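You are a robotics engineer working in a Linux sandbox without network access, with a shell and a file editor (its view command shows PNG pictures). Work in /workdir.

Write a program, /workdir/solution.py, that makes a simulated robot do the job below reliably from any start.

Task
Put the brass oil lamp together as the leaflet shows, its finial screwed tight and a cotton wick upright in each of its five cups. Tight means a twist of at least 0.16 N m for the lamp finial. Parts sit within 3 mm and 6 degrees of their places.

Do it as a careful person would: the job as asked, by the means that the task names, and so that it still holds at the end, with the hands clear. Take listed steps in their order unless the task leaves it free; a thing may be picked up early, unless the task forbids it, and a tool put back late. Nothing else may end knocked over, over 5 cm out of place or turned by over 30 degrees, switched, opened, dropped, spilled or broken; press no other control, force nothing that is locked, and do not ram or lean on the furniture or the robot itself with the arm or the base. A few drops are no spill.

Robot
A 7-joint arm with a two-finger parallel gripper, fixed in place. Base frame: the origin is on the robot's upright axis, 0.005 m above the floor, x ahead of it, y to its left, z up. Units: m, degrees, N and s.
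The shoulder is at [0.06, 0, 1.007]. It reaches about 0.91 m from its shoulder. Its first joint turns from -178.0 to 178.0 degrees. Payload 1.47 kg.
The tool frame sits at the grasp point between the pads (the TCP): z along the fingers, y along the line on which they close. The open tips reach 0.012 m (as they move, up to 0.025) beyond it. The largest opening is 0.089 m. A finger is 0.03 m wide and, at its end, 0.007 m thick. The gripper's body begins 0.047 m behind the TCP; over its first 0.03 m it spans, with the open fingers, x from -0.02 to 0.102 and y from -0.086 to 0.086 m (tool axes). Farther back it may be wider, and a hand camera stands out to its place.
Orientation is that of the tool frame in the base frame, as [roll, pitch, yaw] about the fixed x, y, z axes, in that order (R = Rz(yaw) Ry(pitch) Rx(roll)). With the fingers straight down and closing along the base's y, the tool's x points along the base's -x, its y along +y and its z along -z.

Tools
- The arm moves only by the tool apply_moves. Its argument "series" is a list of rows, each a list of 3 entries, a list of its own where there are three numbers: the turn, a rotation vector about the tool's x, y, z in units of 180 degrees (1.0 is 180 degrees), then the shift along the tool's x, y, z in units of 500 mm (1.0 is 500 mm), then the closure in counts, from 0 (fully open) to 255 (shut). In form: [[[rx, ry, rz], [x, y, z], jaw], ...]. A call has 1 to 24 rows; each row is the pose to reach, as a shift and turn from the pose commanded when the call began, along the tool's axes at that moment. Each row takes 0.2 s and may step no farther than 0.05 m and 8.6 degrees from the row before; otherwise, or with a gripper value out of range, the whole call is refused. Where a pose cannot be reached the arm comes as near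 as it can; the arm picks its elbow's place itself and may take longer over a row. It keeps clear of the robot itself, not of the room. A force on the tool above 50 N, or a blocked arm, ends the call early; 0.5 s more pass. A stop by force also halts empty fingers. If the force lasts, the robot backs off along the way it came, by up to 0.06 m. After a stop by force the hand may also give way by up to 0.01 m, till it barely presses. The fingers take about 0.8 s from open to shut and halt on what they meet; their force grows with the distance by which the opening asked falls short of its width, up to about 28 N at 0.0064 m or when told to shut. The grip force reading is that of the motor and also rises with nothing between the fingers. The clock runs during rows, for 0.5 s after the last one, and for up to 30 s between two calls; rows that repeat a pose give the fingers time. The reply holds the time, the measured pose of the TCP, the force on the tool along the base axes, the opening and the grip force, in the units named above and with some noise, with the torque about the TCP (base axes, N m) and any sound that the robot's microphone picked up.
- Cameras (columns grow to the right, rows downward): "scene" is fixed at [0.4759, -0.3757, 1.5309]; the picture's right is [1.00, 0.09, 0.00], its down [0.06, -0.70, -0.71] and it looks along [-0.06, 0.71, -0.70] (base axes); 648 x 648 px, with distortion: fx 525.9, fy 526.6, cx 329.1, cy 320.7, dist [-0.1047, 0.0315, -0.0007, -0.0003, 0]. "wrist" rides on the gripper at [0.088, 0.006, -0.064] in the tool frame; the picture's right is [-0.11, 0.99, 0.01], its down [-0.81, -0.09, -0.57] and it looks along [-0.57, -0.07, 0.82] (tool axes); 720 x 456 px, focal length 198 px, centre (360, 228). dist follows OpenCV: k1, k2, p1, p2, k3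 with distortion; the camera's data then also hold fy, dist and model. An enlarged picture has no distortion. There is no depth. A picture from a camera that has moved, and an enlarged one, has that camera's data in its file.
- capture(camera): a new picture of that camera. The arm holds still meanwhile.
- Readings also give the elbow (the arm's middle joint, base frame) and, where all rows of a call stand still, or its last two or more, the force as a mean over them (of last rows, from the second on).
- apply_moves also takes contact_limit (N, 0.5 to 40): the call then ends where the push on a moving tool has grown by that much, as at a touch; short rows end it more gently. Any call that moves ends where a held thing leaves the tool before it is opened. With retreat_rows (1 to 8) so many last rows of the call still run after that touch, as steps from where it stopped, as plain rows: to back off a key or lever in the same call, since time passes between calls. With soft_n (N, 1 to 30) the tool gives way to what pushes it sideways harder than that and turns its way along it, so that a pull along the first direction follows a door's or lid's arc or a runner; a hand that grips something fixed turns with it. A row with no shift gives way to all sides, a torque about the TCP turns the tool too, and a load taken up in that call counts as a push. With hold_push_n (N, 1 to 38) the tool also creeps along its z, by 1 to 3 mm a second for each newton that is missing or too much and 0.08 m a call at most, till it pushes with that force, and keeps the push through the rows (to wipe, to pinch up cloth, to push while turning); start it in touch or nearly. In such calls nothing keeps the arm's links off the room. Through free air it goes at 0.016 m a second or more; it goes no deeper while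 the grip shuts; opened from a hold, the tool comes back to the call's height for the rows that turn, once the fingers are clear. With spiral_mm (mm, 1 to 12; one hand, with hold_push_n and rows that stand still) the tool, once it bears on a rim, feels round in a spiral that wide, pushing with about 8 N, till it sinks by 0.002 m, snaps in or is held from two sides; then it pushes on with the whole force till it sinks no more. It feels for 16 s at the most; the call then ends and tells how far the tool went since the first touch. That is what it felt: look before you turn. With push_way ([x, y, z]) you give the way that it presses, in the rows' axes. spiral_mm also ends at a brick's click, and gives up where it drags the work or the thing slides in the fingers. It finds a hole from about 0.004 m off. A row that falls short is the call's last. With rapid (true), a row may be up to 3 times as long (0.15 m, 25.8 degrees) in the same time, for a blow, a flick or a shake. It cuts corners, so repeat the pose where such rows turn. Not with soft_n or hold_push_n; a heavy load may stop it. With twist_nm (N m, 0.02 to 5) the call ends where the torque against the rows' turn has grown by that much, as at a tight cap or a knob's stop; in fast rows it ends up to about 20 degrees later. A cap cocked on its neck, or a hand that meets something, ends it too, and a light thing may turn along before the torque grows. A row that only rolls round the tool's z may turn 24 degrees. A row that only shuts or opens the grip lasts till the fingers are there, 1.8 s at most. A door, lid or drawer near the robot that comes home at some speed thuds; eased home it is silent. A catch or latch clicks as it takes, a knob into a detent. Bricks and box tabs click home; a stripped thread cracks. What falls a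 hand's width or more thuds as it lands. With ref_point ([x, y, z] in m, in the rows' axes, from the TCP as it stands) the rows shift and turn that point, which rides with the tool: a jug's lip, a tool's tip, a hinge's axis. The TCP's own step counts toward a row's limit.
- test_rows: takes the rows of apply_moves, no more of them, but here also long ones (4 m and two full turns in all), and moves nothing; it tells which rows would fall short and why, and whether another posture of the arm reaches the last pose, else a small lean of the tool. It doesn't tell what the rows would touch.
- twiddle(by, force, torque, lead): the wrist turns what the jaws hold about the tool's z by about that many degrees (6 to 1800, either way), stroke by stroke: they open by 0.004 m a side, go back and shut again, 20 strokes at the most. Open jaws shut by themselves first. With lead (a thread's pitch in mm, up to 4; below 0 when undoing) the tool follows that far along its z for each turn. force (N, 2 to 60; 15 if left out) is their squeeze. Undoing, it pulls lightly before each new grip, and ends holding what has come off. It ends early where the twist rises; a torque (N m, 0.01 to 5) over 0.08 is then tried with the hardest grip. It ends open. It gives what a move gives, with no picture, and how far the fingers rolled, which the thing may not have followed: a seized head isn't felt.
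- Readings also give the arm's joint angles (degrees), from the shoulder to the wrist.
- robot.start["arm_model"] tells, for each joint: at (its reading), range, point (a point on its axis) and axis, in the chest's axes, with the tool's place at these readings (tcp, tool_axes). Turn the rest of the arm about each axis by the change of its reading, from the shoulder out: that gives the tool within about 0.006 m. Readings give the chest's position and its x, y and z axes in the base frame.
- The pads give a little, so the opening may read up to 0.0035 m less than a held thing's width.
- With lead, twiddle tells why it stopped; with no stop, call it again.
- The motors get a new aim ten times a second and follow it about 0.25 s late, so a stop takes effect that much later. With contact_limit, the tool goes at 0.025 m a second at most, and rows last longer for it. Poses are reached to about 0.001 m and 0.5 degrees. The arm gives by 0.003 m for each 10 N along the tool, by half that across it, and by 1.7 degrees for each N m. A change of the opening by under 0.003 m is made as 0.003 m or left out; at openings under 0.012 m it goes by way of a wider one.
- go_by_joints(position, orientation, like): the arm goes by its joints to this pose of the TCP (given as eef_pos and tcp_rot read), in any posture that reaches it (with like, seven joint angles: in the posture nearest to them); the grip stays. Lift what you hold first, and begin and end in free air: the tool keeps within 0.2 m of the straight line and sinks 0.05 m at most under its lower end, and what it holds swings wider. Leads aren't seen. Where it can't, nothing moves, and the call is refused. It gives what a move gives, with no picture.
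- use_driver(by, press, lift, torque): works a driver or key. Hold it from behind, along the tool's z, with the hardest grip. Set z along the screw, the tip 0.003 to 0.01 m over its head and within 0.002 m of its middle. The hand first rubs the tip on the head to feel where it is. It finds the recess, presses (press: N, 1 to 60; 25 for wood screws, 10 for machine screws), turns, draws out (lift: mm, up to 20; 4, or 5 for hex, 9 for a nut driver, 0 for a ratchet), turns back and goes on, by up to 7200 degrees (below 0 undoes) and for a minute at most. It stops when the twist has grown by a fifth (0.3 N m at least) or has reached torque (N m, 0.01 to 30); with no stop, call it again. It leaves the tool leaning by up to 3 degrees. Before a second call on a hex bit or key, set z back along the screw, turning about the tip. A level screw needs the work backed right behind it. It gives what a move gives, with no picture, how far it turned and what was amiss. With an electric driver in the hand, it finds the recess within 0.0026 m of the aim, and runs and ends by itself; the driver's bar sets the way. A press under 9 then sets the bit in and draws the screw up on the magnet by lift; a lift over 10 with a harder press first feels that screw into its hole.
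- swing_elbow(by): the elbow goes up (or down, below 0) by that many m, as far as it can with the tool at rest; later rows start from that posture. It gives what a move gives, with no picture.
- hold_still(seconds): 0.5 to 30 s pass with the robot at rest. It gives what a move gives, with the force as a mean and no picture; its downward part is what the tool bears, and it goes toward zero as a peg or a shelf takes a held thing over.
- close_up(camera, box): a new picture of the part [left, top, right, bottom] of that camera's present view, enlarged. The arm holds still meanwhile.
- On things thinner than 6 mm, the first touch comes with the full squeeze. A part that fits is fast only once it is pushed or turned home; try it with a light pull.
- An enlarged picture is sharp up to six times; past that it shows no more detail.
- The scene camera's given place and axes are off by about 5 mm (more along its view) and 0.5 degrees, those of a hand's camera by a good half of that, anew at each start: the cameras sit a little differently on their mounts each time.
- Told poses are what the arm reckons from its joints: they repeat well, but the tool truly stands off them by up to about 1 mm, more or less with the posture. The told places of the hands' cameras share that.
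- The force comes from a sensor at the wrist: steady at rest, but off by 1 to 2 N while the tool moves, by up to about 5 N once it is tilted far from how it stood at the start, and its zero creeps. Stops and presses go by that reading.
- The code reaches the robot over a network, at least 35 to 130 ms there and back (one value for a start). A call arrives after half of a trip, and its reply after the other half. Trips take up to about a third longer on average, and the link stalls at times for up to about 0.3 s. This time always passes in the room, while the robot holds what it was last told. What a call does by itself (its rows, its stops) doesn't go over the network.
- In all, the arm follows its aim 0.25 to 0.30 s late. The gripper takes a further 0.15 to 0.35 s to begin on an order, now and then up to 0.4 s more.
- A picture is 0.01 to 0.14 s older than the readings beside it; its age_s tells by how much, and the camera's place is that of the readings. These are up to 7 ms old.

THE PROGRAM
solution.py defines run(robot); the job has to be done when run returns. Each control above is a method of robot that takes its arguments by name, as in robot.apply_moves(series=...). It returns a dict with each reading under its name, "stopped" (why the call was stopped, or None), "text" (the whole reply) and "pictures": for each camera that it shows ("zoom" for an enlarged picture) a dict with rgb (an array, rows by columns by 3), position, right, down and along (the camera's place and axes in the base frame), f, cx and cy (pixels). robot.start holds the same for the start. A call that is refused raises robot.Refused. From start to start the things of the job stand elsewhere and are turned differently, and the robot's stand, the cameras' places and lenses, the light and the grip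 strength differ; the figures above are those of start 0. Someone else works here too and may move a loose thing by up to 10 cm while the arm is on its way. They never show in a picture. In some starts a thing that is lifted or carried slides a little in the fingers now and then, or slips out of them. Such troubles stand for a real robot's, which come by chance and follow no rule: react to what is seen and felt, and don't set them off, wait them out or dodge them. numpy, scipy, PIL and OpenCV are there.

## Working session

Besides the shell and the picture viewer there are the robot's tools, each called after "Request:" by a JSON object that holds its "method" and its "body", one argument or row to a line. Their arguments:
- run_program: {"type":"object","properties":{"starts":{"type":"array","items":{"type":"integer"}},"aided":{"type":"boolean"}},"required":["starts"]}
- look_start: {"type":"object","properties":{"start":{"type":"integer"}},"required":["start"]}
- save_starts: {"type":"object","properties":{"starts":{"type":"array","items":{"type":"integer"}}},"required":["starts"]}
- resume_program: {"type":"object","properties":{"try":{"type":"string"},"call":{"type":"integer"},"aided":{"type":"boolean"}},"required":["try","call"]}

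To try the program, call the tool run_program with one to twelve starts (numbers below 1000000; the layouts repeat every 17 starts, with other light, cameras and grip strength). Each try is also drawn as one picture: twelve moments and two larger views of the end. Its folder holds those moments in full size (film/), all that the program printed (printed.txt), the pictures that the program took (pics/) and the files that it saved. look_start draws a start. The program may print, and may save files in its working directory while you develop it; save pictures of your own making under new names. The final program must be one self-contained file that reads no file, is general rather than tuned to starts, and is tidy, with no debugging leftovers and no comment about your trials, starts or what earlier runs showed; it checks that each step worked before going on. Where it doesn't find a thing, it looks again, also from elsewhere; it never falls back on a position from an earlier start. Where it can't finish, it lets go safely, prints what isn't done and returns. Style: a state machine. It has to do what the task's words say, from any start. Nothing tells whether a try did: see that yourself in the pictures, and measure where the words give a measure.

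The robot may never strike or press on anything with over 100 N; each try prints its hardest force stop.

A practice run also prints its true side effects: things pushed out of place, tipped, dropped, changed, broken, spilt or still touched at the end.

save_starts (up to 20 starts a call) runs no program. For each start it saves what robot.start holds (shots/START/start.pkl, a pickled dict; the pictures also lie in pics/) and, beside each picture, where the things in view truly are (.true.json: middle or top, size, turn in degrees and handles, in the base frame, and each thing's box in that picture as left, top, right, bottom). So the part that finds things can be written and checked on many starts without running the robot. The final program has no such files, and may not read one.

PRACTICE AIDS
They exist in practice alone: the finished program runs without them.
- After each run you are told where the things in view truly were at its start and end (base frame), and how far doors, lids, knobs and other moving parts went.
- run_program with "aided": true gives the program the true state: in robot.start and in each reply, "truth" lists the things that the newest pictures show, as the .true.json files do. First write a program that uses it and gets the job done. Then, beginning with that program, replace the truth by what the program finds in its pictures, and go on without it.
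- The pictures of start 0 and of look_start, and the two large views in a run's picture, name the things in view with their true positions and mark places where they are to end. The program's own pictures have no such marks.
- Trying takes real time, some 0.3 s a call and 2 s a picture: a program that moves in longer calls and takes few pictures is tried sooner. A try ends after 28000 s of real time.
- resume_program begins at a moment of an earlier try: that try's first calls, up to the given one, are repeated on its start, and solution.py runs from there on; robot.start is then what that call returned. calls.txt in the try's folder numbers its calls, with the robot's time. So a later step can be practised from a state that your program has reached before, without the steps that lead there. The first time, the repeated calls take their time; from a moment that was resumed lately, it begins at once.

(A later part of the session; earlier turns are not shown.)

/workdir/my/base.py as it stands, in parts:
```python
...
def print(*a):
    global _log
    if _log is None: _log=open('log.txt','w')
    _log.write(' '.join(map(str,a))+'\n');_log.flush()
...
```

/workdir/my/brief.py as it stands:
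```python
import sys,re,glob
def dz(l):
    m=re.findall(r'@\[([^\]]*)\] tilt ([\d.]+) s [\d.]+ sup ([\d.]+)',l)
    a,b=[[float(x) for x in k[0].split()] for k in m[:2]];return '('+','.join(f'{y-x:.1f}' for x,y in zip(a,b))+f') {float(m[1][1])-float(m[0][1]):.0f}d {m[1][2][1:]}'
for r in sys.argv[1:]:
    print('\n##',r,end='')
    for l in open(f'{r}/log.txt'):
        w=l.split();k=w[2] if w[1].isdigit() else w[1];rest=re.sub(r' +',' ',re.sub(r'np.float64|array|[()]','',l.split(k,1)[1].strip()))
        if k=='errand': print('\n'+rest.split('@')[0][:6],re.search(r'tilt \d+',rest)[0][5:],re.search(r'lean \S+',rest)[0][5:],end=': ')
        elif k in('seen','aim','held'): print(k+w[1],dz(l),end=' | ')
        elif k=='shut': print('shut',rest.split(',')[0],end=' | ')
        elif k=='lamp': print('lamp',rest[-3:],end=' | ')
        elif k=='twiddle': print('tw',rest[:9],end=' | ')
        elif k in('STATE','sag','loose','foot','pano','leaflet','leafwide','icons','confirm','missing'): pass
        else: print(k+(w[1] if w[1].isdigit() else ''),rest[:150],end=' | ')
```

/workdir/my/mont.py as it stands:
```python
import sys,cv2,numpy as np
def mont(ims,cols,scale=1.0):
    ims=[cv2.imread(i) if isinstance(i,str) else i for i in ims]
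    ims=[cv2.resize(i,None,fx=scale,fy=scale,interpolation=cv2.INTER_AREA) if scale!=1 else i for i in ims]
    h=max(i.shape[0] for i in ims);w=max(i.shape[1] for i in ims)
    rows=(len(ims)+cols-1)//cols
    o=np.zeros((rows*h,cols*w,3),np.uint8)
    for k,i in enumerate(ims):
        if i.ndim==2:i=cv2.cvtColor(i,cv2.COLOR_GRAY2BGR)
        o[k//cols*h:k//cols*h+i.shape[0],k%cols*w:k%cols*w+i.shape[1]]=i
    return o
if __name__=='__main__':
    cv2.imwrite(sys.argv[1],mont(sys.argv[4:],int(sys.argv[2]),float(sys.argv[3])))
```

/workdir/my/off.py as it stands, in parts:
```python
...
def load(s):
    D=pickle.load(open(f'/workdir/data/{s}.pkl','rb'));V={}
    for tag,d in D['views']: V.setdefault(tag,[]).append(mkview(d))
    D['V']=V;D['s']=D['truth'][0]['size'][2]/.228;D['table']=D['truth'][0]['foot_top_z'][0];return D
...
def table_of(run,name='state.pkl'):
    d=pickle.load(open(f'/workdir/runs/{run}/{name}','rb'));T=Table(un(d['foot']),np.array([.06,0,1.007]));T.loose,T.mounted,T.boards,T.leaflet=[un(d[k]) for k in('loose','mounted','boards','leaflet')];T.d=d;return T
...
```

Request:
{"method": "run_program", "body": {
  "starts": [60,61,62,63,64,65,66,67,56,57]
}}

```text
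start 60: the program ran to its end; ended at 798 s after 671 calls; force stops 0; side effects: none; picture: runs/040_start60/film.png
truly, at the start (base frame, m): lamp foot middle [0.339, 0.352, 0.862], turned 110.0 degrees; lamp bell middle [0.371, 0.624, 0.769], turned -141.0 degrees; wide lamp collar middle [0.252, 0.546, 0.759], turned -60.0 degrees; lamp vase middle [0.291, 0.602, 0.78], turned -161.0 degrees; narrow lamp collar middle [0.327, 0.719, 0.759], turned 31.0 degrees; lamp neck middle [0.111, 0.58, 0.767], turned 128.0 degrees; lamp oil dish middle [0.568, 0.215, 0.77], turned -168.0 degrees; cotton wick middle [0.505, 0.292, 0.755], turned 141.0 degrees; cotton wick middle [0.479, 0.149, 0.766], turned 30.0 degrees; cotton wick middle [0.561, 0.046, 0.766], turned -66.0 degrees; cotton wick middle [0.678, 0.242, 0.766], turned -102.0 degrees; cotton wick middle [0.582, 0.066, 0.766], turned -174.0 degrees; lamp finial middle [0.204, 0.687, 0.766], turned 65.0 degrees; lamp wick board middle [0.561, 0.157, 0.745], turned -58.0 degrees
truly, at the end (base frame, m): lamp foot middle [0.339, 0.352, 0.862], turned 110.0 degrees; lamp bell middle [0.187, 0.484, 0.772], turned 99.0 degrees; wide lamp collar middle [0.252, 0.546, 0.759], turned -60.0 degrees; lamp vase middle [0.29, 0.602, 0.78], turned -161.0 degrees; narrow lamp collar middle [0.327, 0.719, 0.759], turned 31.0 degrees; lamp neck middle [0.111, 0.58, 0.767], turned 128.0 degrees; lamp oil dish middle [0.568, 0.215, 0.77], turned -168.0 degrees; cotton wick middle [0.505, 0.292, 0.755], turned 141.0 degrees; cotton wick middle [0.479, 0.149, 0.766], turned 30.0 degrees; cotton wick middle [0.561, 0.046, 0.766], turned -66.0 degrees; cotton wick middle [0.678, 0.242, 0.766], turned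 -102.0 degrees; cotton wick middle [0.582, 0.066, 0.766], turned -174.0 degrees; lamp finial middle [0.208, 0.685, 0.766], turned -22.0 degrees; lamp stem board middle [0.248, 0.587, 0.745], turned -61.0 degrees
Setback: a part slipped out of the fingers.
Not done: the bell isn't in its place; the wide collar isn't in its place; the vase isn't in its place; the narrow collar isn't in its place; the neck isn't in its place; the oil dish isn't in its place; the finial isn't in its place; the wick isn't in its place; the wick isn't in its place; the wick isn't in its place; the wick isn't in its place; the wick isn't in its place.

start 61: the program ran to its end; ended at 947 s after 661 calls; force stops 0; side effects: none; picture: runs/040_start61/film.png
truly, at the start (base frame, m): lamp foot middle [0.411, 0.002, 0.863], turned 146.0 degrees; lamp bell middle [0.582, 0.341, 0.777], turned -126.0 degrees; wide lamp collar middle [0.357, 0.209, 0.767], turned -17.0 degrees; lamp vase middle [0.531, 0.257, 0.787], turned 87.0 degrees; narrow lamp collar middle [0.426, 0.196, 0.767], turned -164.0 degrees; lamp neck middle [0.456, 0.245, 0.775], turned 110.0 degrees; lamp oil dish middle [0.484, -0.249, 0.778], turned -81.0 degrees; cotton wick middle [0.356, -0.138, 0.774], turned 51.0 degrees; cotton wick middle [0.567, -0.154, 0.774], turned 99.0 degrees; cotton wick middle [0.5, -0.349, 0.774], turned -26.0 degrees; cotton wick middle [0.322, -0.293, 0.774], turned 118.0 degrees; cotton wick middle [0.348, -0.345, 0.774], turned 61.0 degrees; lamp finial middle [0.407, 0.392, 0.774], turned 38.0 degrees; lamp stem board middle [0.499, 0.286, 0.753], turned -93.0 degrees
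truly, at the end (base frame, m): lamp foot middle [0.411, 0.002, 0.863], turned 146.0 degrees; lamp bell middle [0.411, 0.002, 0.795], turned -118.0 degrees; wide lamp collar middle [0.411, 0.002, 0.82], turned -120.0 degrees; lamp vase middle [0.41, 0.002, 0.855], turned 51.0 degrees; narrow lamp collar middle [0.41, 0.002, 0.89], turned 166.0 degrees; lamp neck middle [0.411, 0.003, 0.913], turned 80.0 degrees; lamp oil dish middle [0.416, 0.0, 0.946], turned -115.0 degrees; cotton wick middle [0.355, -0.009, 0.957], turned 22.0 degrees; cotton wick middle [0.463, -0.021, 0.957], turned 93.0 degrees; cotton wick middle [0.45, 0.045, 0.957], turned 45.0 degrees; cotton wick middle [0.405, -0.055, 0.957], turned 81.0 degrees; cotton wick middle [0.384, 0.052, 0.957], turned 49.0 degrees; lamp finial middle [0.411, 0.002, 0.99], turned -2.0 degrees; lamp stem board middle [0.499, 0.286, 0.753], turned -93.0 degrees
Setback: a part slipped out of the fingers.
The lamp is put together.

start 62: the program ran to its end; ended at 943 s after 693 calls; force stops 0; side effects: none; picture: runs/040_start62/film.png
truly, at the start (base frame, m): lamp foot middle [0.425, -0.127, 0.844], turned -117.0 degrees; lamp bell middle [0.43, 0.259, 0.765], turned 120.0 degrees; wide lamp collar middle [0.278, 0.174, 0.75], turned 76.0 degrees; lamp vase middle [0.51, 0.195, 0.775], turned -173.0 degrees; narrow lamp collar middle [0.558, 0.074, 0.756], turned 108.0 degrees; lamp neck middle [0.354, 0.187, 0.763], turned 143.0 degrees; lamp oil dish middle [0.506, -0.474, 0.766], turned 178.0 degrees; cotton wick middle [0.398, -0.279, 0.762], turned -105.0 degrees; cotton wick middle [0.554, -0.314, 0.762], turned -87.0 degrees; cotton wick middle [0.394, -0.387, 0.762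], turned 173.0 degrees; cotton wick middle [0.261, -0.353, 0.762], turned -143.0 degrees; cotton wick middle [0.312, -0.456, 0.762], turned 8.0 degrees; lamp finial middle [0.338, 0.121, 0.762], turned 111.0 degrees; oil lamp leaflet middle [0.716, -0.121, 0.861], turned -107.0 degrees; lamp stem board middle [0.449, 0.154, 0.742], turned -92.0 degrees; lamp wick board middle [0.406, -0.376, 0.742], turned -107.0 degrees
truly, at the end (base frame, m): lamp foot middle [0.425, -0.126, 0.844], turned -117.0 degrees; lamp bell middle [0.426, -0.126, 0.781], turned 65.0 degrees; wide lamp collar middle [0.426, -0.126, 0.804], turned 31.0 degrees; lamp vase middle [0.425, -0.126, 0.837], turned 146.0 degrees; narrow lamp collar middle [0.426, -0.126, 0.87], turned 84.0 degrees; lamp neck middle [0.426, -0.126, 0.891], turned 92.0 degrees; lamp oil dish middle [0.431, -0.128, 0.923], turned -108.0 degrees; cotton wick middle [0.395, -0.084, 0.932], turned -74.0 degrees; cotton wick middle [0.426, -0.181, 0.932], turned -45.0 degrees; cotton wick middle [0.457, -0.084, 0.932], turned -89.0 degrees; cotton wick middle [0.376, -0.143, 0.932], turned -51.0 degrees; cotton wick middle [0.478, -0.143, 0.932], turned 52.0 degrees; lamp finial middle [0.425, -0.126, 0.964], turned 139.0 degrees; lamp wick board middle [0.406, -0.376, 0.742], turned -107.0 degrees
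Setback: the fingers missed the neck.
The lamp is put together.

start 63: the program ran to its end; ended at 885 s after 640 calls; force stops 0; side effects: none; picture: runs/040_start63/film.png
truly, at the start (base frame, m): lamp foot middle [0.331, 0.276, 0.864], turned -19.0 degrees; lamp bell middle [0.246, 0.604, 0.775], turned 156.0 degrees; wide lamp collar middle [0.171, 0.585, 0.765], turned -130.0 degrees; lamp vase middle [0.354, 0.48, 0.786], turned 151.0 degrees; narrow lamp collar middle [0.07, 0.551, 0.765], turned -114.0 degrees; lamp neck middle [0.079, 0.412, 0.773], turned -151.0 degrees; lamp oil dish middle [0.588, 0.151, 0.776], turned -37.0 degrees; cotton wick middle [0.511, 0.231, 0.772], turned -146.0 degrees; cotton wick middle [0.496, -0.075, 0.772], turned -110.0 degrees; cotton wick middle [0.504, 0.049, 0.772], turned 150.0 degrees; cotton wick middle [0.402, 0.061, 0.772], turned -131.0 degrees; cotton wick middle [0.519, 0.008, 0.772], turned -98.0 degrees; lamp finial middle [0.063, 0.516, 0.772], turned 34.0 degrees; lamp wick board middle [0.543, 0.099, 0.752], turned -45.0 degrees
truly, at the end (base frame, m): lamp foot middle [0.331, 0.276, 0.864], turned -19.0 degrees; lamp bell middle [0.331, 0.276, 0.795], turned 113.0 degrees; wide lamp collar middle [0.331, 0.277, 0.82], turned -166.0 degrees; lamp vase middle [0.331, 0.276, 0.857], turned 138.0 degrees; narrow lamp collar middle [0.331, 0.276, 0.893], turned 149.0 degrees; lamp neck middle [0.331, 0.276, 0.916], turned 119.0 degrees; lamp oil dish middle [0.331, 0.282, 0.951], turned 0.0 degrees; cotton wick middle [0.296, 0.229, 0.961], turned -107.0 degrees; cotton wick middle [0.331, 0.335, 0.961], turned -27.0 degrees; cotton wick middle [0.388, 0.295,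 0.961], turned -175.0 degrees; cotton wick middle [0.366, 0.228, 0.961], turned -174.0 degrees; cotton wick middle [0.276, 0.295, 0.961], turned -45.0 degrees; lamp finial middle [0.331, 0.276, 0.996], turned -167.0 degrees; lamp stem board middle [0.195, 0.497, 0.752], turned -61.0 degrees
Setback: the fingers missed the wick.
The lamp is put together.

start 64: the program ran to its end; ended at 1971 s after 2643 calls; force stops 0; side effects: samai finial on the floor; picture: runs/040_start64/film.png
truly, at the start (base frame, m): lamp foot middle [0.431, 0.458, 0.863], turned -85.0 degrees; lamp bell middle [0.097, 0.531, 0.771], turned -140.0 degrees; wide lamp collar middle [0.167, 0.592, 0.766], turned -31.0 degrees; lamp vase middle [0.218, 0.484, 0.787], turned 23.0 degrees; narrow lamp collar middle [0.322, 0.647, 0.766], turned -160.0 degrees; lamp neck middle [0.312, 0.757, 0.774], turned 122.0 degrees; lamp oil dish middle [0.66, 0.298, 0.777], turned -6.0 degrees; cotton wick middle [0.484, 0.252, 0.761], turned -165.0 degrees; cotton wick middle [0.582, 0.212, 0.773], turned -139.0 degrees; cotton wick middle [0.62, 0.116, 0.773], turned 23.0 degrees; cotton wick middle [0.456, 0.172, 0.773], turned 179.0 degrees; cotton wick middle [0.692, 0.164, 0.773], turned 77.0 degrees; lamp finial middle [0.25, 0.765, 0.773], turned 50.0 degrees; lamp stem board middle [0.258, 0.608, 0.752], turned -43.0 degrees
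truly, at the end (base frame, m): lamp foot middle [0.432, 0.458, 0.863], turned -85.0 degrees; lamp bell middle [0.432, 0.458, 0.794], turned 167.0 degrees; wide lamp collar middle [0.431, 0.458, 0.819], turned -61.0 degrees; lamp vase middle [0.431, 0.459, 0.855], turned -2.0 degrees; narrow lamp collar middle [0.431, 0.459, 0.891], turned 163.0 degrees; lamp neck middle [0.432, 0.458, 0.914], turned 86.0 degrees; lamp oil dish middle [0.429, 0.464, 0.948], turned 17.0 degrees; cotton wick middle [0.484, 0.252, 0.761], turned -165.0 degrees; cotton wick middle [0.582, 0.212, 0.773], turned -139.0 degrees; cotton wick middle [0.62, 0.116, 0.773], turned 23.0 degrees; cotton wick middle [0.456, 0.172, 0.773], turned 179.0 degrees; cotton wick middle [0.692, 0.164, 0.773], turned 77.0 degrees
Setback: a part slipped out of the fingers.
Setback: the finial isn't to be seen.
Setback: the finial isn't to be seen.
Setback: the finial isn't to be seen.
Setback: the finial isn't to be seen.
Setback: the finial isn't to be seen.
Setback: the finial isn't to be seen.
Setback: the finial isn't to be seen.
Setback: the finial isn't to be seen.
Setback: the finial isn't to be seen.
Setback: the finial isn't to be seen.
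Setback: the finial isn't to be seen.
Not done: the finial isn't in its place; the wick isn't in its place; the wick isn't in its place; the wick isn't in its place; the wick isn't in its place; the wick isn't in its place.

start 65: the program ran to its end; ended at 963 s after 635 calls; force stops 0; side effects: none; picture: runs/040_start65/film.png
truly, at the start (base frame, m): lamp foot middle [0.414, -0.064, 0.851], turned 80.0 degrees; lamp bell middle [0.562, 0.333, 0.762], turned 108.0 degrees; wide lamp collar middle [0.322, 0.176, 0.745], turned 163.0 degrees; lamp vase middle [0.512, 0.198, 0.773], turned -162.0 degrees; narrow lamp collar middle [0.465, 0.322, 0.752], turned -165.0 degrees; lamp neck middle [0.397, 0.242, 0.76], turned -97.0 degrees; lamp oil dish middle [0.475, -0.348, 0.763], turned 117.0 degrees; cotton wick middle [0.526, -0.193, 0.748], turned -164.0 degrees; cotton wick middle [0.302, -0.246, 0.76], turned -28.0 degrees; cotton wick middle [0.406, -0.46, 0.76], turned 49.0 degrees; cotton wick middle [0.305, -0.355, 0.76], turned -52.0 degrees; cotton wick middle [0.33, -0.457, 0.76], turned -125.0 degrees; lamp finial middle [0.661, 0.285, 0.745], turned 48.0 degrees; lamp wick board middle [0.428, -0.365, 0.739], turned -90.0 degrees
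truly, at the end (base frame, m): lamp foot middle [0.414, -0.064, 0.851], turned 80.0 degrees; lamp bell middle [0.414, -0.065, 0.782], turned 54.0 degrees; wide lamp collar middle [0.413, -0.064, 0.807], turned 140.0 degrees; lamp vase middle [0.414, -0.065, 0.843], turned 162.0 degrees; narrow lamp collar middle [0.414, -0.064, 0.879], turned 128.0 degrees; lamp neck middle [0.414, -0.064, 0.902], turned -170.0 degrees; lamp oil dish middle [0.409, -0.066, 0.936], turned 108.0 degrees; cotton wick middle [0.469, -0.083, 0.947], turned -140.0 degrees; cotton wick middle [0.414, -0.123, 0.947], turned -65.0 degrees; cotton wick middle [0.358, -0.083, 0.947], turned 98.0 degrees; cotton wick middle [0.38, -0.017, 0.947], turned -30.0 degrees; cotton wick middle [0.448, -0.018, 0.947], turned -30.0 degrees; lamp finial middle [0.414, -0.064, 0.981], turned -108.0 degrees; lamp stem board middle [0.486, 0.212, 0.739], turned -91.0 degrees
Setback: the fingers missed the wick.
The lamp is put together.

start 66: the program ran to its end; ended at 888 s after 608 calls; force stops 0; side effects: none; picture: runs/040_start66/film.png
truly, at the start (base frame, m): lamp foot middle [0.425, 0.041, 0.843], turned 113.0 degrees; lamp bell middle [0.446, 0.256, 0.762], turned -5.0 degrees; wide lamp collar middle [0.269, 0.238, 0.745], turned -36.0 degrees; lamp vase middle [0.548, 0.268, 0.772], turned 108.0 degrees; narrow lamp collar middle [0.427, 0.425, 0.753], turned 132.0 degrees; lamp neck middle [0.424, 0.336, 0.76], turned 6.0 degrees; lamp oil dish middle [0.592, -0.187, 0.763], turned -15.0 degrees; cotton wick middle [0.459, -0.098, 0.76], turned 110.0 degrees; cotton wick middle [0.279, -0.116, 0.748], turned -124.0 degrees; cotton wick middle [0.375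, -0.266, 0.76], turned -43.0 degrees; cotton wick middle [0.329, -0.154, 0.76], turned 109.0 degrees; cotton wick middle [0.504, -0.274, 0.76], turned 13.0 degrees; lamp finial middle [0.261, 0.379, 0.751], turned 138.0 degrees; lamp wick board middle [0.456, -0.202, 0.74], turned -86.0 degrees; oil lamp leaflet middle [0.709, 0.141, 0.861], turned -85.0 degrees
truly, at the end (base frame, m): lamp foot middle [0.425, 0.041, 0.843], turned 113.0 degrees; lamp bell middle [0.425, 0.041, 0.779], turned -106.0 degrees; wide lamp collar middle [0.426, 0.041, 0.802], turned -41.0 degrees; lamp vase middle [0.426, 0.041, 0.836], turned 84.0 degrees; narrow lamp collar middle [0.425, 0.041, 0.869], turned 90.0 degrees; lamp neck middle [0.425, 0.041, 0.891], turned -24.0 degrees; lamp oil dish middle [0.421, 0.044, 0.922], turned 60.0 degrees; cotton wick middle [0.379, 0.069, 0.932], turned 134.0 degrees; cotton wick middle [0.386, 0.004, 0.932], turned -167.0 degrees; cotton wick middle [0.48, 0.047, 0.932], turned 4.0 degrees; cotton wick middle [0.448, -0.009, 0.932], turned 78.0 degrees; cotton wick middle [0.436, 0.096, 0.932], turned 131.0 degrees; lamp finial middle [0.425, 0.041, 0.965], turned -75.0 degrees; lamp stem board middle [0.423, 0.336, 0.74], turned -82.0 degrees; oil lamp leaflet middle [0.709, 0.141, 0.861], turned -85.0 degrees
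The lamp is put together.

start 67: the program ran to its end; ended at 1040 s after 765 calls; force stops 0; side effects: none; picture: runs/040_start67/film.png
truly, at the start (base frame, m): lamp foot middle [0.42, 0.361, 0.837], turned -92.0 degrees; lamp bell middle [0.229, 0.629, 0.759], turned -85.0 degrees; wide lamp collar middle [0.263, 0.732, 0.75], turned 42.0 degrees; lamp vase middle [0.074, 0.505, 0.768], turned 170.0 degrees; narrow lamp collar middle [0.095, 0.59, 0.75], turned 50.0 degrees; lamp neck middle [0.165, 0.433, 0.757], turned 156.0 degrees; lamp oil dish middle [0.672, 0.279, 0.76], turned 137.0 degrees; cotton wick middle [0.53, 0.264, 0.756], turned 118.0 degrees; cotton wick middle [0.613, 0.038, 0.756], turned -133.0 degrees; cotton wick middle [0.662, 0.085, 0.756], turned 39.0 degrees; cotton wick middle [0.487, 0.207, 0.756], turned 119.0 degrees; cotton wick middle [0.748, 0.196, 0.756], turned -55.0 degrees; lamp finial middle [0.251, 0.423, 0.749], turned -44.0 degrees; lamp wick board middle [0.653, 0.218, 0.737], turned -45.0 degrees
truly, at the end (base frame, m): lamp foot middle [0.421, 0.361, 0.837], turned -92.0 degrees; lamp bell middle [0.421, 0.362, 0.774], turned -79.0 degrees; wide lamp collar middle [0.421, 0.361, 0.797], turned 60.0 degrees; lamp vase middle [0.42, 0.362, 0.83], turned 99.0 degrees; narrow lamp collar middle [0.421, 0.362, 0.862], turned 38.0 degrees; lamp neck middle [0.421, 0.362, 0.883], turned 126.0 degrees; lamp oil dish middle [0.419, 0.356, 0.914], turned 166.0 degrees; cotton wick middle [0.368, 0.358, 0.924], turned 82.0 degrees; cotton wick middle [0.401, 0.41, 0.924], turned -17.0 degrees; cotton wick middle [0.407, 0.31, 0.924], turned 112.0 degrees; cotton wick middle [0.461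, 0.395, 0.924], turned 133.0 degrees; cotton wick middle [0.465, 0.333, 0.924], turned -65.0 degrees; lamp finial middle [0.421, 0.361, 0.955], turned 164.0 degrees; lamp wick board middle [0.653, 0.218, 0.737], turned -45.0 degrees
Setback: the vase doesn't go down the rod.
Setback: the vase doesn't go down the rod.
Setback: the fingers missed the wick.
The lamp is put together.

start 56: the program ran to its end; ended at 1056 s after 1016 calls; force stops 0; side effects: none; picture: runs/040_start56/film.png
truly, at the start (base frame, m): lamp foot middle [0.298, 0.388, 0.858], turned -131.0 degrees; lamp bell middle [0.205, 0.685, 0.772], turned 83.0 degrees; wide lamp collar middle [0.02, 0.624, 0.762], turned 107.0 degrees; lamp vase middle [0.135, 0.769, 0.783], turned 100.0 degrees; narrow lamp collar middle [0.001, 0.562, 0.759], turned -151.0 degrees; lamp neck middle [0.17, 0.583, 0.77], turned 2.0 degrees; lamp oil dish middle [0.601, 0.277, 0.773], turned 8.0 degrees; cotton wick middle [0.458, 0.215, 0.77], turned 8.0 degrees; cotton wick middle [0.578, 0.055, 0.77], turned 31.0 degrees; cotton wick middle [0.615, 0.06, 0.77], turned 153.0 degrees; cotton wick middle [0.536, 0.194, 0.77], turned 161.0 degrees; cotton wick middle [0.575, 0.147, 0.77], turned -166.0 degrees; lamp finial middle [0.376, 0.638, 0.754], turned 78.0 degrees; lamp stem board middle [0.167, 0.626, 0.749], turned -38.0 degrees
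truly, at the end (base frame, m): lamp foot middle [0.298, 0.388, 0.858], turned -131.0 degrees; lamp bell middle [0.298, 0.387, 0.79], turned 117.0 degrees; wide lamp collar middle [0.298, 0.388, 0.815], turned 53.0 degrees; lamp vase middle [0.298, 0.387, 0.85], turned 117.0 degrees; narrow lamp collar middle [0.299, 0.387, 0.886], turned 160.0 degrees; lamp oil dish middle [0.295, 0.391, 0.942], turned 48.0 degrees; cotton wick middle [0.458, 0.215, 0.77], turned 8.0 degrees; cotton wick middle [0.578, 0.055, 0.77], turned 31.0 degrees; cotton wick middle [0.615, 0.06, 0.77], turned 153.0 degrees; cotton wick middle [0.536, 0.194, 0.77], turned 161.0 degrees; cotton wick middle [0.575, 0.147, 0.77], turned -166.0 degrees; lamp finial middle [0.376, 0.638, 0.754], turned 78.0 degrees; lamp stem board middle [0.167, 0.626, 0.749], turned -38.0 degrees
Setback: the finial can't be gripped.
Setback: the finial can't be gripped.
Setback: the finial can't be gripped.
Setback: the finial can't be gripped.
Setback: the finial can't be gripped.
Setback: the finial can't be gripped.
Setback: the finial can't be gripped.
Setback: the finial can't be gripped.
Setback: the finial can't be gripped.
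Setback: the finial can't be gripped.
Setback: the finial can't be gripped.
Setback: the finial can't be gripped.
Not done: the finial isn't in its place; the wick isn't in its place; the wick isn't in its place; the wick isn't in its place; the wick isn't in its place; the wick isn't in its place.

start 57: the program ran to its end; ended at 876 s after 604 calls; force stops 0; side effects: none; picture: runs/040_start57/film.png
truly, at the start (base frame, m): lamp foot middle [0.392, 0.37, 0.853], turned 55.0 degrees; lamp bell middle [0.21, 0.661, 0.765], turned 21.0 degrees; wide lamp collar middle [0.319, 0.496, 0.755], turned -96.0 degrees; lamp vase middle [0.161, 0.565, 0.775], turned -103.0 degrees; narrow lamp collar middle [0.235, 0.58, 0.755], turned -88.0 degrees; lamp neck middle [0.21, 0.443, 0.762], turned 2.0 degrees; lamp oil dish middle [0.708, 0.224, 0.766], turned -163.0 degrees; cotton wick middle [0.618, 0.367, 0.75], turned 67.0 degrees; cotton wick middle [0.529, 0.096, 0.762], turned 148.0 degrees; cotton wick middle [0.65, 0.049, 0.762], turned -12.0 degrees; cotton wick middle [0.442, 0.177, 0.75], turned 25.0 degrees; cotton wick middle [0.751, 0.109, 0.762], turned -115.0 degrees; lamp finial middle [0.074, 0.573, 0.746], turned -111.0 degrees; lamp stem board middle [0.262, 0.572, 0.741], turned -38.0 degrees
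truly, at the end (base frame, m): lamp foot middle [0.392, 0.37, 0.853], turned 55.0 degrees; lamp bell middle [0.392, 0.37, 0.784], turned 57.0 degrees; wide lamp collar middle [0.391, 0.37, 0.809], turned -115.0 degrees; lamp vase middle [0.393, 0.369, 0.846], turned -133.0 degrees; narrow lamp collar middle [0.392, 0.369, 0.882], turned -114.0 degrees; lamp neck middle [0.392, 0.37, 0.906], turned -40.0 degrees; lamp oil dish middle [0.398, 0.371, 0.94], turned -66.0 degrees; cotton wick middle [0.433, 0.325, 0.951], turned 90.0 degrees; cotton wick middle [0.386, 0.428, 0.951], turned -147.0 degrees; cotton wick middle [0.363, 0.318, 0.951], turned 27.0 degrees; cotton wick middle [0.335, 0.381, 0.951], turned 8.0 degrees; cotton wick middle [0.447, 0.393, 0.951], turned -80.0 degrees; lamp finial middle [0.392, 0.37, 0.986], turned -140.0 degrees; lamp wick board middle [0.657, 0.171, 0.741], turned -41.0 degrees
The lamp is put together.
```

```bash
cd /workdir; python my/brief.py runs/040_start60 | cut -c1-420; grep errand runs/040_start60/log.txt | cut -c1-250
```

```text
## runs/040_start60
bell 0 -50: seen10 (-1.0,0.3,0.2) 0d .86 | shut -1.0 | SETBACK a part slipped out of the fingers | lamp .76 | 
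bell 120 -130: seen13 (-0.2,-0.4,0.4) 1d .91 | shut -0.1 | held14 (0.2,-0.1,-0.4) 0d .89 | lamp .76 | 
bell 120 100: seen17 (-0.4,0.3,-0.3) 0d .85 | shut -1.0 | held18 (-0.6,-0.2,0.0) -0d .79 | lamp .76 | 
bell 120 100: seen21 (-0.4,0.6,-0.4) 0d .86 | shut -1.0 | held22 (-0.5,-0.2,0.0) -0d .80 | lamp .76 | 
bell 120 100: seen25 (-0.6,0.1,-0.4) 0d .84 | shut -1.0 | held26 (-0.7,-0.3,0.0) -0d .78 | lamp .75 | 
bell 120 100: seen29 (-0.5,0.4,-0.4) 0d .83 | shut -1.0 | held30 (-0.7,-0.2,-0.2) -0d .78 | lamp .76 | 
bell 120 100: seen33 (-0.7,0.3,-0.3) 0d .85 | shut -0.5 | held34 (-0.6,-0.2,0.2) -0d .79 | lamp .76 | 
bell 120 100: seen37 (-0.4,0.4,-0.4) 0d .85 | shut -0.5 | held38 (-0.6,-0.2,0.0) -0d .78 | lamp .76 | 
bell 120 100: seen41 (-0.6,0.2,-0.3) 0d .83 | shut -0.5 | held42 (-0.7,-0.3,-0.1) -0d .78 | lamp .76 | 
bell 120 100: seen45 (-0.5,0.3,-0.4) 0d .83 | shut -0.5 | held46 (-0.5,-0.2,0.1) -0d .79 | lamp .76 | 
bell 120 100: seen49 (-0.6,0.3,-0.4) 0d .84 | shut -0.5 | held50 (-0.5,-0.3,-0.2) -0d .77 | lamp .75 | 
bell 120 100: seen53 (-0.3,0.5,-0.4) 0d .83 | shut -1.4 | held54 (-0.2,-0.1,1.2) -3d .79 | 
[121s]  errand bell@[371.8 624.3 769.3] tilt 0.0 s 1.082 sup 0.88 lean -50 at [17.73  0.   21.8 ] w 60.6 cost 2.2 2.9 0.9 to [339.24 351.3  771.92] [48. 47.  0. 49. 50. 87. 84.] [ 28.   6.   0. 106.  44.  94.  56.]
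[193s]  errand bell@[377.1 478.5 760.5] tilt 120.7 s 1.082 sup 0.82 lean -130 at [3.73 0.   9.04] w 60.6 cost 1.7 0.4 0.4 to [171.59 489.15 781.87] [ 61.  29.   0.  63.  -7.  94. -48.] [ 81.   6.   0.  95.  -8.  81. -76.]
[271s]  errand bell@[187.1 485.6 772.7] tilt 120.4 s 1.082 sup 0.88 lean 100 at [-4.79  0.    9.33] w 60.6 cost 1.4 0.7 0.4 to [171.59 489.15 781.87] [ 68.  -1.   0. 106.  22.  70.  90.] [ 68.  -3.   0. 109.  22.  68.  86.]
[350s]  errand bell@[184.5 475.4 772.7] tilt 120.4 s 1.082 sup 0.87 lean 100 at [-4.79  0.    9.33] w 60.6 cost 1.4 0.5 0.5 to [171.59 489.15 781.87] [ 67.   0.   0. 104.  22.  75.  74.] [ 68.  -3.   0. 109.  22.  68.  86.]
[428s]  errand bell@[186.7 482.6 772.7] tilt 120.3 s 1.082 sup 0.87 lean 100 at [-4.79  0.    9.33] w 60.6 cost 1.4 0.6 0.4 to [171.59 489.15 781.87] [ 68.  -2.   0. 108.  22.  68.  86.] [ 68.  -3.   0. 109.  22.  68.  86.]
[509s]  errand bell@[187.  482.3 772.7] tilt 120.4 s 1.082 sup 0.87 lean 100 at [-4.79  0.    9.33] w 60.6 cost 1.4 0.6 0.4 to [171.59 489.15 781.87] [ 68.  -1.   0. 107.  22.  70.  86.] [ 68.  -3.   0. 109.  22.  68.  86.]
[591s]  errand bell@[187.2 482.8 772.7] tilt 120.4 s 1.082 sup 0.88 lean 100 at [-4.79  0.    9.33] w 60.6 cost 1.4 0.6 0.4 to [171.59 489.15 781.87] [ 68.  -2.   0. 108.  22.  68.  86.] [ 68.  -3.   0. 109.  22.  68.  86.]
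[663s]  errand bell@[186.9 482.  772.7] tilt 120.4 s 1.082 sup 0.88 lean 100 at [-4.79  0.    9.33] w 60.6 cost 1.4 0.6 0.4 to [171.59 489.15 781.87] [ 68.  -2.   0. 109.  22.  68.  86.] [ 68.  -3.   0. 109.  22.  68.  86.]
[738s]  errand bell@[186.8 482.2 772.6] tilt 120.4 s 1.082 sup 0.87 lean 100 at [-4.79  0.    9.33] w 60.6 cost 1.4 0.6 0.4 to [171.59 489.15 781.87] [ 68.  -2.   0. 109.  22.  68.  86.] [ 68.  -3.   0. 109.  22.  68.  86.]
[816s]  errand bell@[187.  482.1 772.7] tilt 120.4 s 1.082 sup 0.87 lean 100 at [-4.79  0.    9.33] w 60.6 cost 1.4 0.6 0.4 to [171.59 489.15 781.87] [ 68.  -2.   0. 109.  22.  68.  86.] [ 68.  -3.   0. 109.  22.  68.  86.]
[889s]  errand bell@[187.1 482.  772.7] tilt 120.3 s 1.082 sup 0.87 lean 100 at [-4.79  0.    9.33] w 60.6 cost 1.4 0.6 0.4 to [171.59 489.15 781.87] [ 68.  -2.   0. 109.  22.  68.  86.] [ 68.  -3.   0. 109.  22.  68.  86.]
[962s]  errand bell@[187.1 483.2 772.7] tilt 120.4 s 1.082 sup 0.87 lean 100 at [-4.79  0.    9.33] w 60.6 cost 1.4 0.6 0.4 to [171.59 489.15 781.87] [ 67.   3.   0. 101.  21.  76.  86.] [ 68.  -3.   0. 109.  22.  68.  86.]
```

```bash
cd /workdir && python my/brief.py runs/040_start64 | grep finial | cut -c1-420; grep -A6 "errand finial" runs/040_start64/log.txt | cut -c1-250; python my/brief.py runs/040_start67 | grep vase | cut -c1-1200;  grep "errand vase" runs/040_start67/log.txt | cut -c1-250; grep -o "finial@[^|]*" runs/040_start56/log.txt | head -5; cat my/why.py
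```

```text
finial 90 90: seen34 (1.0,0.3,0.2) 1d .57 | shut -0.2 | SETBACK a part slipped out of the fingers | lamp .67 | lamp .67 | SETBACK the finial isn't to be seen | lamp .67 | lamp .67 | SETBACK the finial isn't to be seen | lamp .67 | lamp .67 | SETBACK the finial isn't to be seen | lamp .67 | lamp .67 | SETBACK the finial isn't to be seen | lamp .66 | lamp .66 | SETBACK the finial isn't to be seen | lamp .66 | lamp .67 
[628s]  errand finial@[251.  764.5 772.6] tilt 90.2 s 1.025 sup 0.66 lean 90 at [-13.84   0.    18.7 ] w 29.2 cost 2.8 1.0 2.6 to [432.78 457.53 967.19] [ 79.  39.   0.  47.  -8.  79. -64.] [ 78.  45.   0.  63. -81. 118. 108.]
[628s]  STATE ('take', 430.0, 295)
[636s] 34 seen finial@[251.  764.5 772.6] tilt 90.2 s 1.025 sup 0.66 | finial@[252.  764.8 772.8] tilt 91.0 s 1.025 sup 0.57
[641s]  shut (np.float64(-0.2), 27.9, [-0.8, -0.5, 0.7])
[643s]  SETBACK a part slipped out of the fingers
[643s]  STATE ('recover', 448.3, 295)
[645s]  STATE ('inspect', 449.7, 295)
vase 0 -50: seen18 (0.3,0.4,0.2) 0d .89 | shut -0.1 | aim19 (1.1,0.3,-0.1) 0d .88 | held20 (1.2,-0.3,0.9) 5d .52 | held21 (1.2,-0.3,1.0) 5d .50 | stop 14.0, 11.4, [-0.23, 0.12, 0.17] | stop 14.0, 11.5, [-0.08, 0.08, 0.19] | SETBACK the vase doesn't go down the rod | aim22 (0.8,0.7,0.3) 0d .88 | held23 (0.1,-0.1,0.0) 0d .53 | stop 14.0, 11.0, [ 0.08, 0.04, -0.12] | stop 14.0, 11.1, [-0.07, 0.34, -0.18] | SETBACK the vase doesn't go down the rod | held24 (0.1,0.0,-0.1) -1d .56 | lamp .75 | 
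vase 0 -60: seen27 (-0.3,0.6,0.7) 0d .82 | shut 0.2 | aim28 (-0.5,1.4,0.0) 0d .77 | held29 (-0.1,0.0,0.4) -1d .87 | stop 7.0, 3.2, [-0.33, -0.02, 0.23] | stop 7.0, 3.2, [-0.52, -0.03, 0.24] | stop 7.0, 3.2, [0.18, 0.4 , 0.22] | stop 7.0, 3.2, [-0.34, 0.05, 0.12] | lamp .68 | 
[310s]  errand vase@[ 74.4 504.  767.7] tilt 0.0 s 0.928 sup 0.81 lean -50 at [19.73  0.   26.7 ] w 40.1 cost 1.8 0.6 0.9 to [420.02 359.98 804.01] [110.  13.   0.  97. -46.  92. -64.] [ 66.  21.   0.  85. -43. 101. -60.]
[433s]  errand vase@[ 70.9 504.8 767.7] tilt 0.0 s 0.928 sup 0.79 lean -60 at [51.39  0.   43.22] w 21.4 cost 1.6 0.5 1.3 to [419.84 359.93 804.01] [ 65.  28.   0.  74.  48. 114.  56.] [ 20.  11.   0. 100.  56.  93.  63.]
finial@[375.1 636.3 754.5] tilt 108.5 s 1.011 sup 0.69 
finial@[375.2 636.5 754.5] tilt 108.5 s 1.011 sup 0.69 
finial@[375.2 636.5 754.5] tilt 108.5 s 1.011 sup 0.69 
finial@[375.2 636.5 754.5] tilt 108.5 s 1.011 sup 0.69 
finial@[375.2 636.5 754.5] tilt 108.5 s 1.011 sup 0.69 
__name__='x';exec(open('/workdir/my/sim.py').read())
def stages(P,thing,tools,terrain,openings):
    tools=np.array(tools);o=[len(tools)];shut,hand=(hand_at(round(x/MM)) for x in openings)
    for points,gap,least in ((shut.fingers, MM, 3 * MM), (hand.body, 5 * MM, 6 * MM), (hand.fingers, MM, 3 * MM)):
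        tools=tools[terrain.room(np.array([t.out(points) for t in tools]),gap)>=least];o.append(len(tools))
        if not len(tools): return o+[0]*(7-len(o))
    j,s,l=P.model.postures(tools);o.append(int((s<np.inf).sum()));o.append(int(((s<np.inf)&(terrain.room(l,.055)>=.06)).sum()))
    o.append(int(bool(P.best_site(thing,tools,terrain,openings,np.zeros(7)))));return o
def top(J,u,r=.15):
    te=J.table.terrain(u.middle);h=te.levels[0].reshape(te.side,te.side);k=int(r/te.CELL);c=te.side//2
    im=cv2.applyColorMap(np.clip(np.sqrt(np.maximum(h[c-k:c+k,c-k:c+k][::-1,::-1]-J.table.z,0)/.25)*255,0,255).astype(np.uint8),cv2.COLORMAP_TURBO);return cv2.resize(im,(450,450))
ims=[]
for a in sys.argv[1:]:
    J=job_of(a);simulate(J);T,P,K=J.table,J.planner,J.arm.model;u=[x for x in T.loose if x.shape is J.remaining[0]][0];te=T.terrain(u.middle,without=u)
    print('\n',a,u.middle,u.axis,'reach',K.reach(u.middle),'bearing',K.bearing(u.middle)/DEG);ims.append(top(J,u))
    for goals,sill in J.goals_aside(u):
        print('aside',[(lean_of(g),stages(P,u,[g.tool(u,r) for r in P.ROLLS],te,(g.width,g.wide))[1:]) for g in grips_for(u,goals[0],sill,T.foot) if g.play<.01 and stages(P,u,[g.tool(u,r) for r in P.ROLLS],te,(g.width,g.wide))[3]])
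    crest=u.cloud[u.cloud[:,2]>u.cloud[:,2].max()-.0005].mean(0);ac=unit(np.cross(UP,u.axis))
    print('ways',(T.ways_out(u)[:,:2]*1000).round().tolist())
    for lean in np.arange(-63,64,7)*DEG:
        tools=[]
        for way in(ac,-ac):
            R=tool_axes(np.arctan2(way[1],way[0]),0)@turn([lean*np.sign(way@ac),0,0]);tools.append(Pose(crest-R@[0,7*MM*np.sign(lean*(way@ac)),fingertip(0)],R))
        print(round(lean/DEG),''.join(map(str,stages(P,u,tools,te,(0,0))[1:])),end=' ')
cv2.imwrite('/tmp/a.jpg',np.hstack(ims))
```

```bash
cd /workdir && awk '$2>440 && $2<450' runs/040_start64/calls.txt; python - <<'E'
import json,glob,cv2,numpy as np
fs=sorted(glob.glob('/workdir/runs/040_start64/pics/*_wrist.json'),key=lambda f:int(f.split('/')[-1].split('_')[0]))
print(json.load(open(fs[100])).keys(),len(fs))
E
timeout 300 python my/why.py 040_start56:6 | cut -c1-1500
```

```text
371 440.5 s hold_still
372 440.6 s close_up
373 444.0 s apply_moves
374 445.2 s apply_moves
375 446.6 s apply_moves
376 448.3 s apply_moves
377 449.7 s apply_moves
STUCK finial 
 040_start56:6 [0.38 0.64 0.75] [-0.04  0.95 -0.32] reach 0.7103994184176358 bearing 63.660824118984
ways []
-63 200000 -56 200000 -49 200000 -42 200000 -35 222210 -28 222200 -21 222200 -14 222221 -7 222221 0 222221 7 222000 14 211000 21 200000 28 200000 35 200000 42 200000 49 200000 56 200000 63 000000 Traceback (most recent call last):
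  File "<stdin>", line 3, in <module>
IndexError: list index out of range
```

View /workdir/runs/040_start56/film.png

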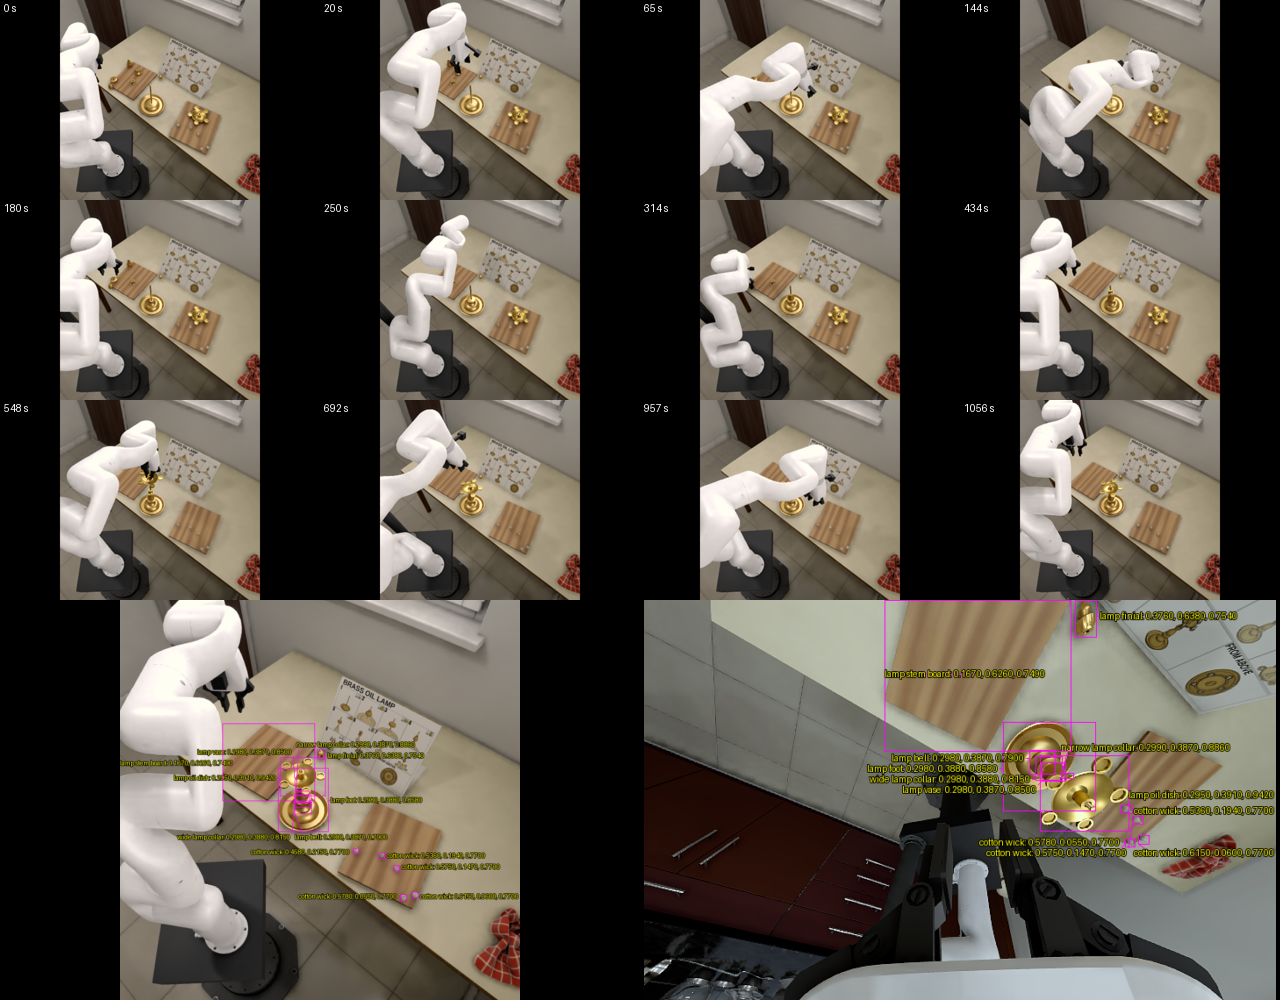

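```bash
cd /workdir && head -22 runs/040_start56/log.txt | cut -c1-150; cat > my/t34.py <<'E'
exec(open('/workdir/my/off.py').read())
for r in sorted(os.listdir('runs')):
    if os.path.exists(f'runs/{r}/state0.pkl'):
        T=table_of(r,'state0.pkl');print(r[:3]+r[9:],[round(b.support,2) for b in T.boards],end=' ')
E
python my/t34.py; ls runs/040_start56/pics | sort -n | grep -v zoom | grep png | head -20 | tr '\n' ' '; cat runs/040_start56/pics/000_wrist.json | head -c 600
```

```text
[0s]  STATE ('get_bearings', 0.0, 102)
[9s] 1 foot foot@[300.8 386.5 856. ] tilt 0.1 s 1.023 sup 0.78
[15s] 2 foot foot@[302.4 384.2 855.7] tilt 0.4 s 1.026 sup 0.78
[20s] 3 foot foot@[297.2 386.2 855. ] tilt 0.4 s 1.017 sup 0.80
[25s] 4 foot foot@[295.5 387.5 855.4] tilt 0.4 s 1.023 sup 0.80
[32s] 5 foot foot@[297.8 385.8 857.4] tilt 0.5 s 1.015 sup 0.81
[38s] 6 leafwide slab@[555.1 598.7 870.2] [194.7 139.4] sup 0.57
[42s] 7 leaflet slab@[555.1 598.9 870.2] [194.6 139.3] sup 0.86
[42s]  icons [2.72 3.54 0.43 0.78 2.23]
[42s]  STATE ('search', 29.8, 315)
[67s] 8 lamp foot@[298.4 386.7 858.3] tilt 0.0 s 1.011 sup 0.76
[118s] 9 pano (array([0.3 , 0.39, 0.74]), 0.28)
[221s] 10 pano (array([0.15, 0.71, 0.74]), 0.28)
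[249s]  loose wick@[457.1 215.3 771.1] tilt 0.0 s 1.011 sup 0.79 | finial@[375.1 636.3 754.5] tilt 108.5 s 1.011 sup 0.69 | vase@[134.9 767.5 783. ] t
[249s]  missing oil dish | wick | wick | wick | wick
[249s]  STATE ('choose', 101.7, 315)
[250s]  errand bell@[205.  684.  771.9] tilt 0.0 s 1.011 sup 0.87 lean -50 at [17.49  0.   22.39] w 56.6 cost 2.2 1.2 0.9 to [298.44 386.72 773.85] [6
[250s]  STATE ('take', 101.7, 315)
[268s] 11 seen bell@[205.  684.  771.9] tilt 0.0 s 1.011 sup 0.87 | bell@[204.4 684.9 772.3] tilt 0.0 s 1.011 sup 0.85
[278s]  shut (np.float64(-0.2), 27.8, [2.5, 0.6, 4.2])
[280s]  STATE ('deliver', 139.3, 315)
[292s] 12 aim foot@[298.4 386.7 858.3] tilt 0.0 s 1.011 sup 0.78 | lamp@[298.2 387.2 858.1] tilt 0.0 s 1.011 sup 0.78
0260 [0.84, 0.86] 0263 [0.96, 0.95] 0266 [0.92, 0.96] 0267 [0.97, 0.91] 0281 [0.99, 0.9] 0282 [0.98, 0.65] 0284 [0.98, 0.87] 0285 [0.98, 0.87] 0289 [0.93, 0.96] 03111 [0.93, 0.78] 03113 [0.9, 0.88] 0313 [0.96, 0.95] 0314 [0.97, 0.9] 0315 [0.98, 0.87] 0316 [0.91, 0.96] 03237 [0.95, 0.96] 03242 [0.96, 0.88] 03244 [0.96, 0.94] 03246 [0.93, 0.96] 03248 [0.97, 0.9] 03249 [0.95, 0.9] 03250 [0.96, 0.88] 03255 [0.97, 0.89] 03751 [0.84, 0.87] 03752 [0.98, 0.89] 03753 [0.98, 0.64] 03754 [0.94, 0.96] 03758 [0.97, 0.91] 03759 [0.95, 0.87] 03760 [0.87, 0.95] 03772 [0.88, 0.76] 04056 [] 04057 [0.92, 0.96] 04060 [0.88, 0.95] 04061 [0.96, 0.94] 04062 [0.85, 0.77] 04063 [0.97, 0.93] 04064 [0.9, 0.88] 04065 [0.98, 0.91] 04066 [0.94, 0.88] 04067 [0.97, 0.88] 000_scene.png 000_wrist.png 001_scene.png 032_wrist.png 040_wrist.png 043_wrist.png 047_wrist.png 367_wrist.png 370_wrist.png 373_wrist.png 545_wrist.png 549_wrist.png 552_wrist.png 596_wrist.png 599_wrist.png 602_wrist.png 646_wrist.png 649_wrist.png 652_wrist.png 696_wrist.png {"position": [-0.0682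, 0.4053, 1.1283], "right": [0.0652, 0.9978, 0.0098], "down": [0.8517, -0.0607, 0.5205], "along": [0.52, -0.0256, -0.8538], "f": 216.1, "cx": 360.0, "cy": 228.0, "age_s": 0.021}
```

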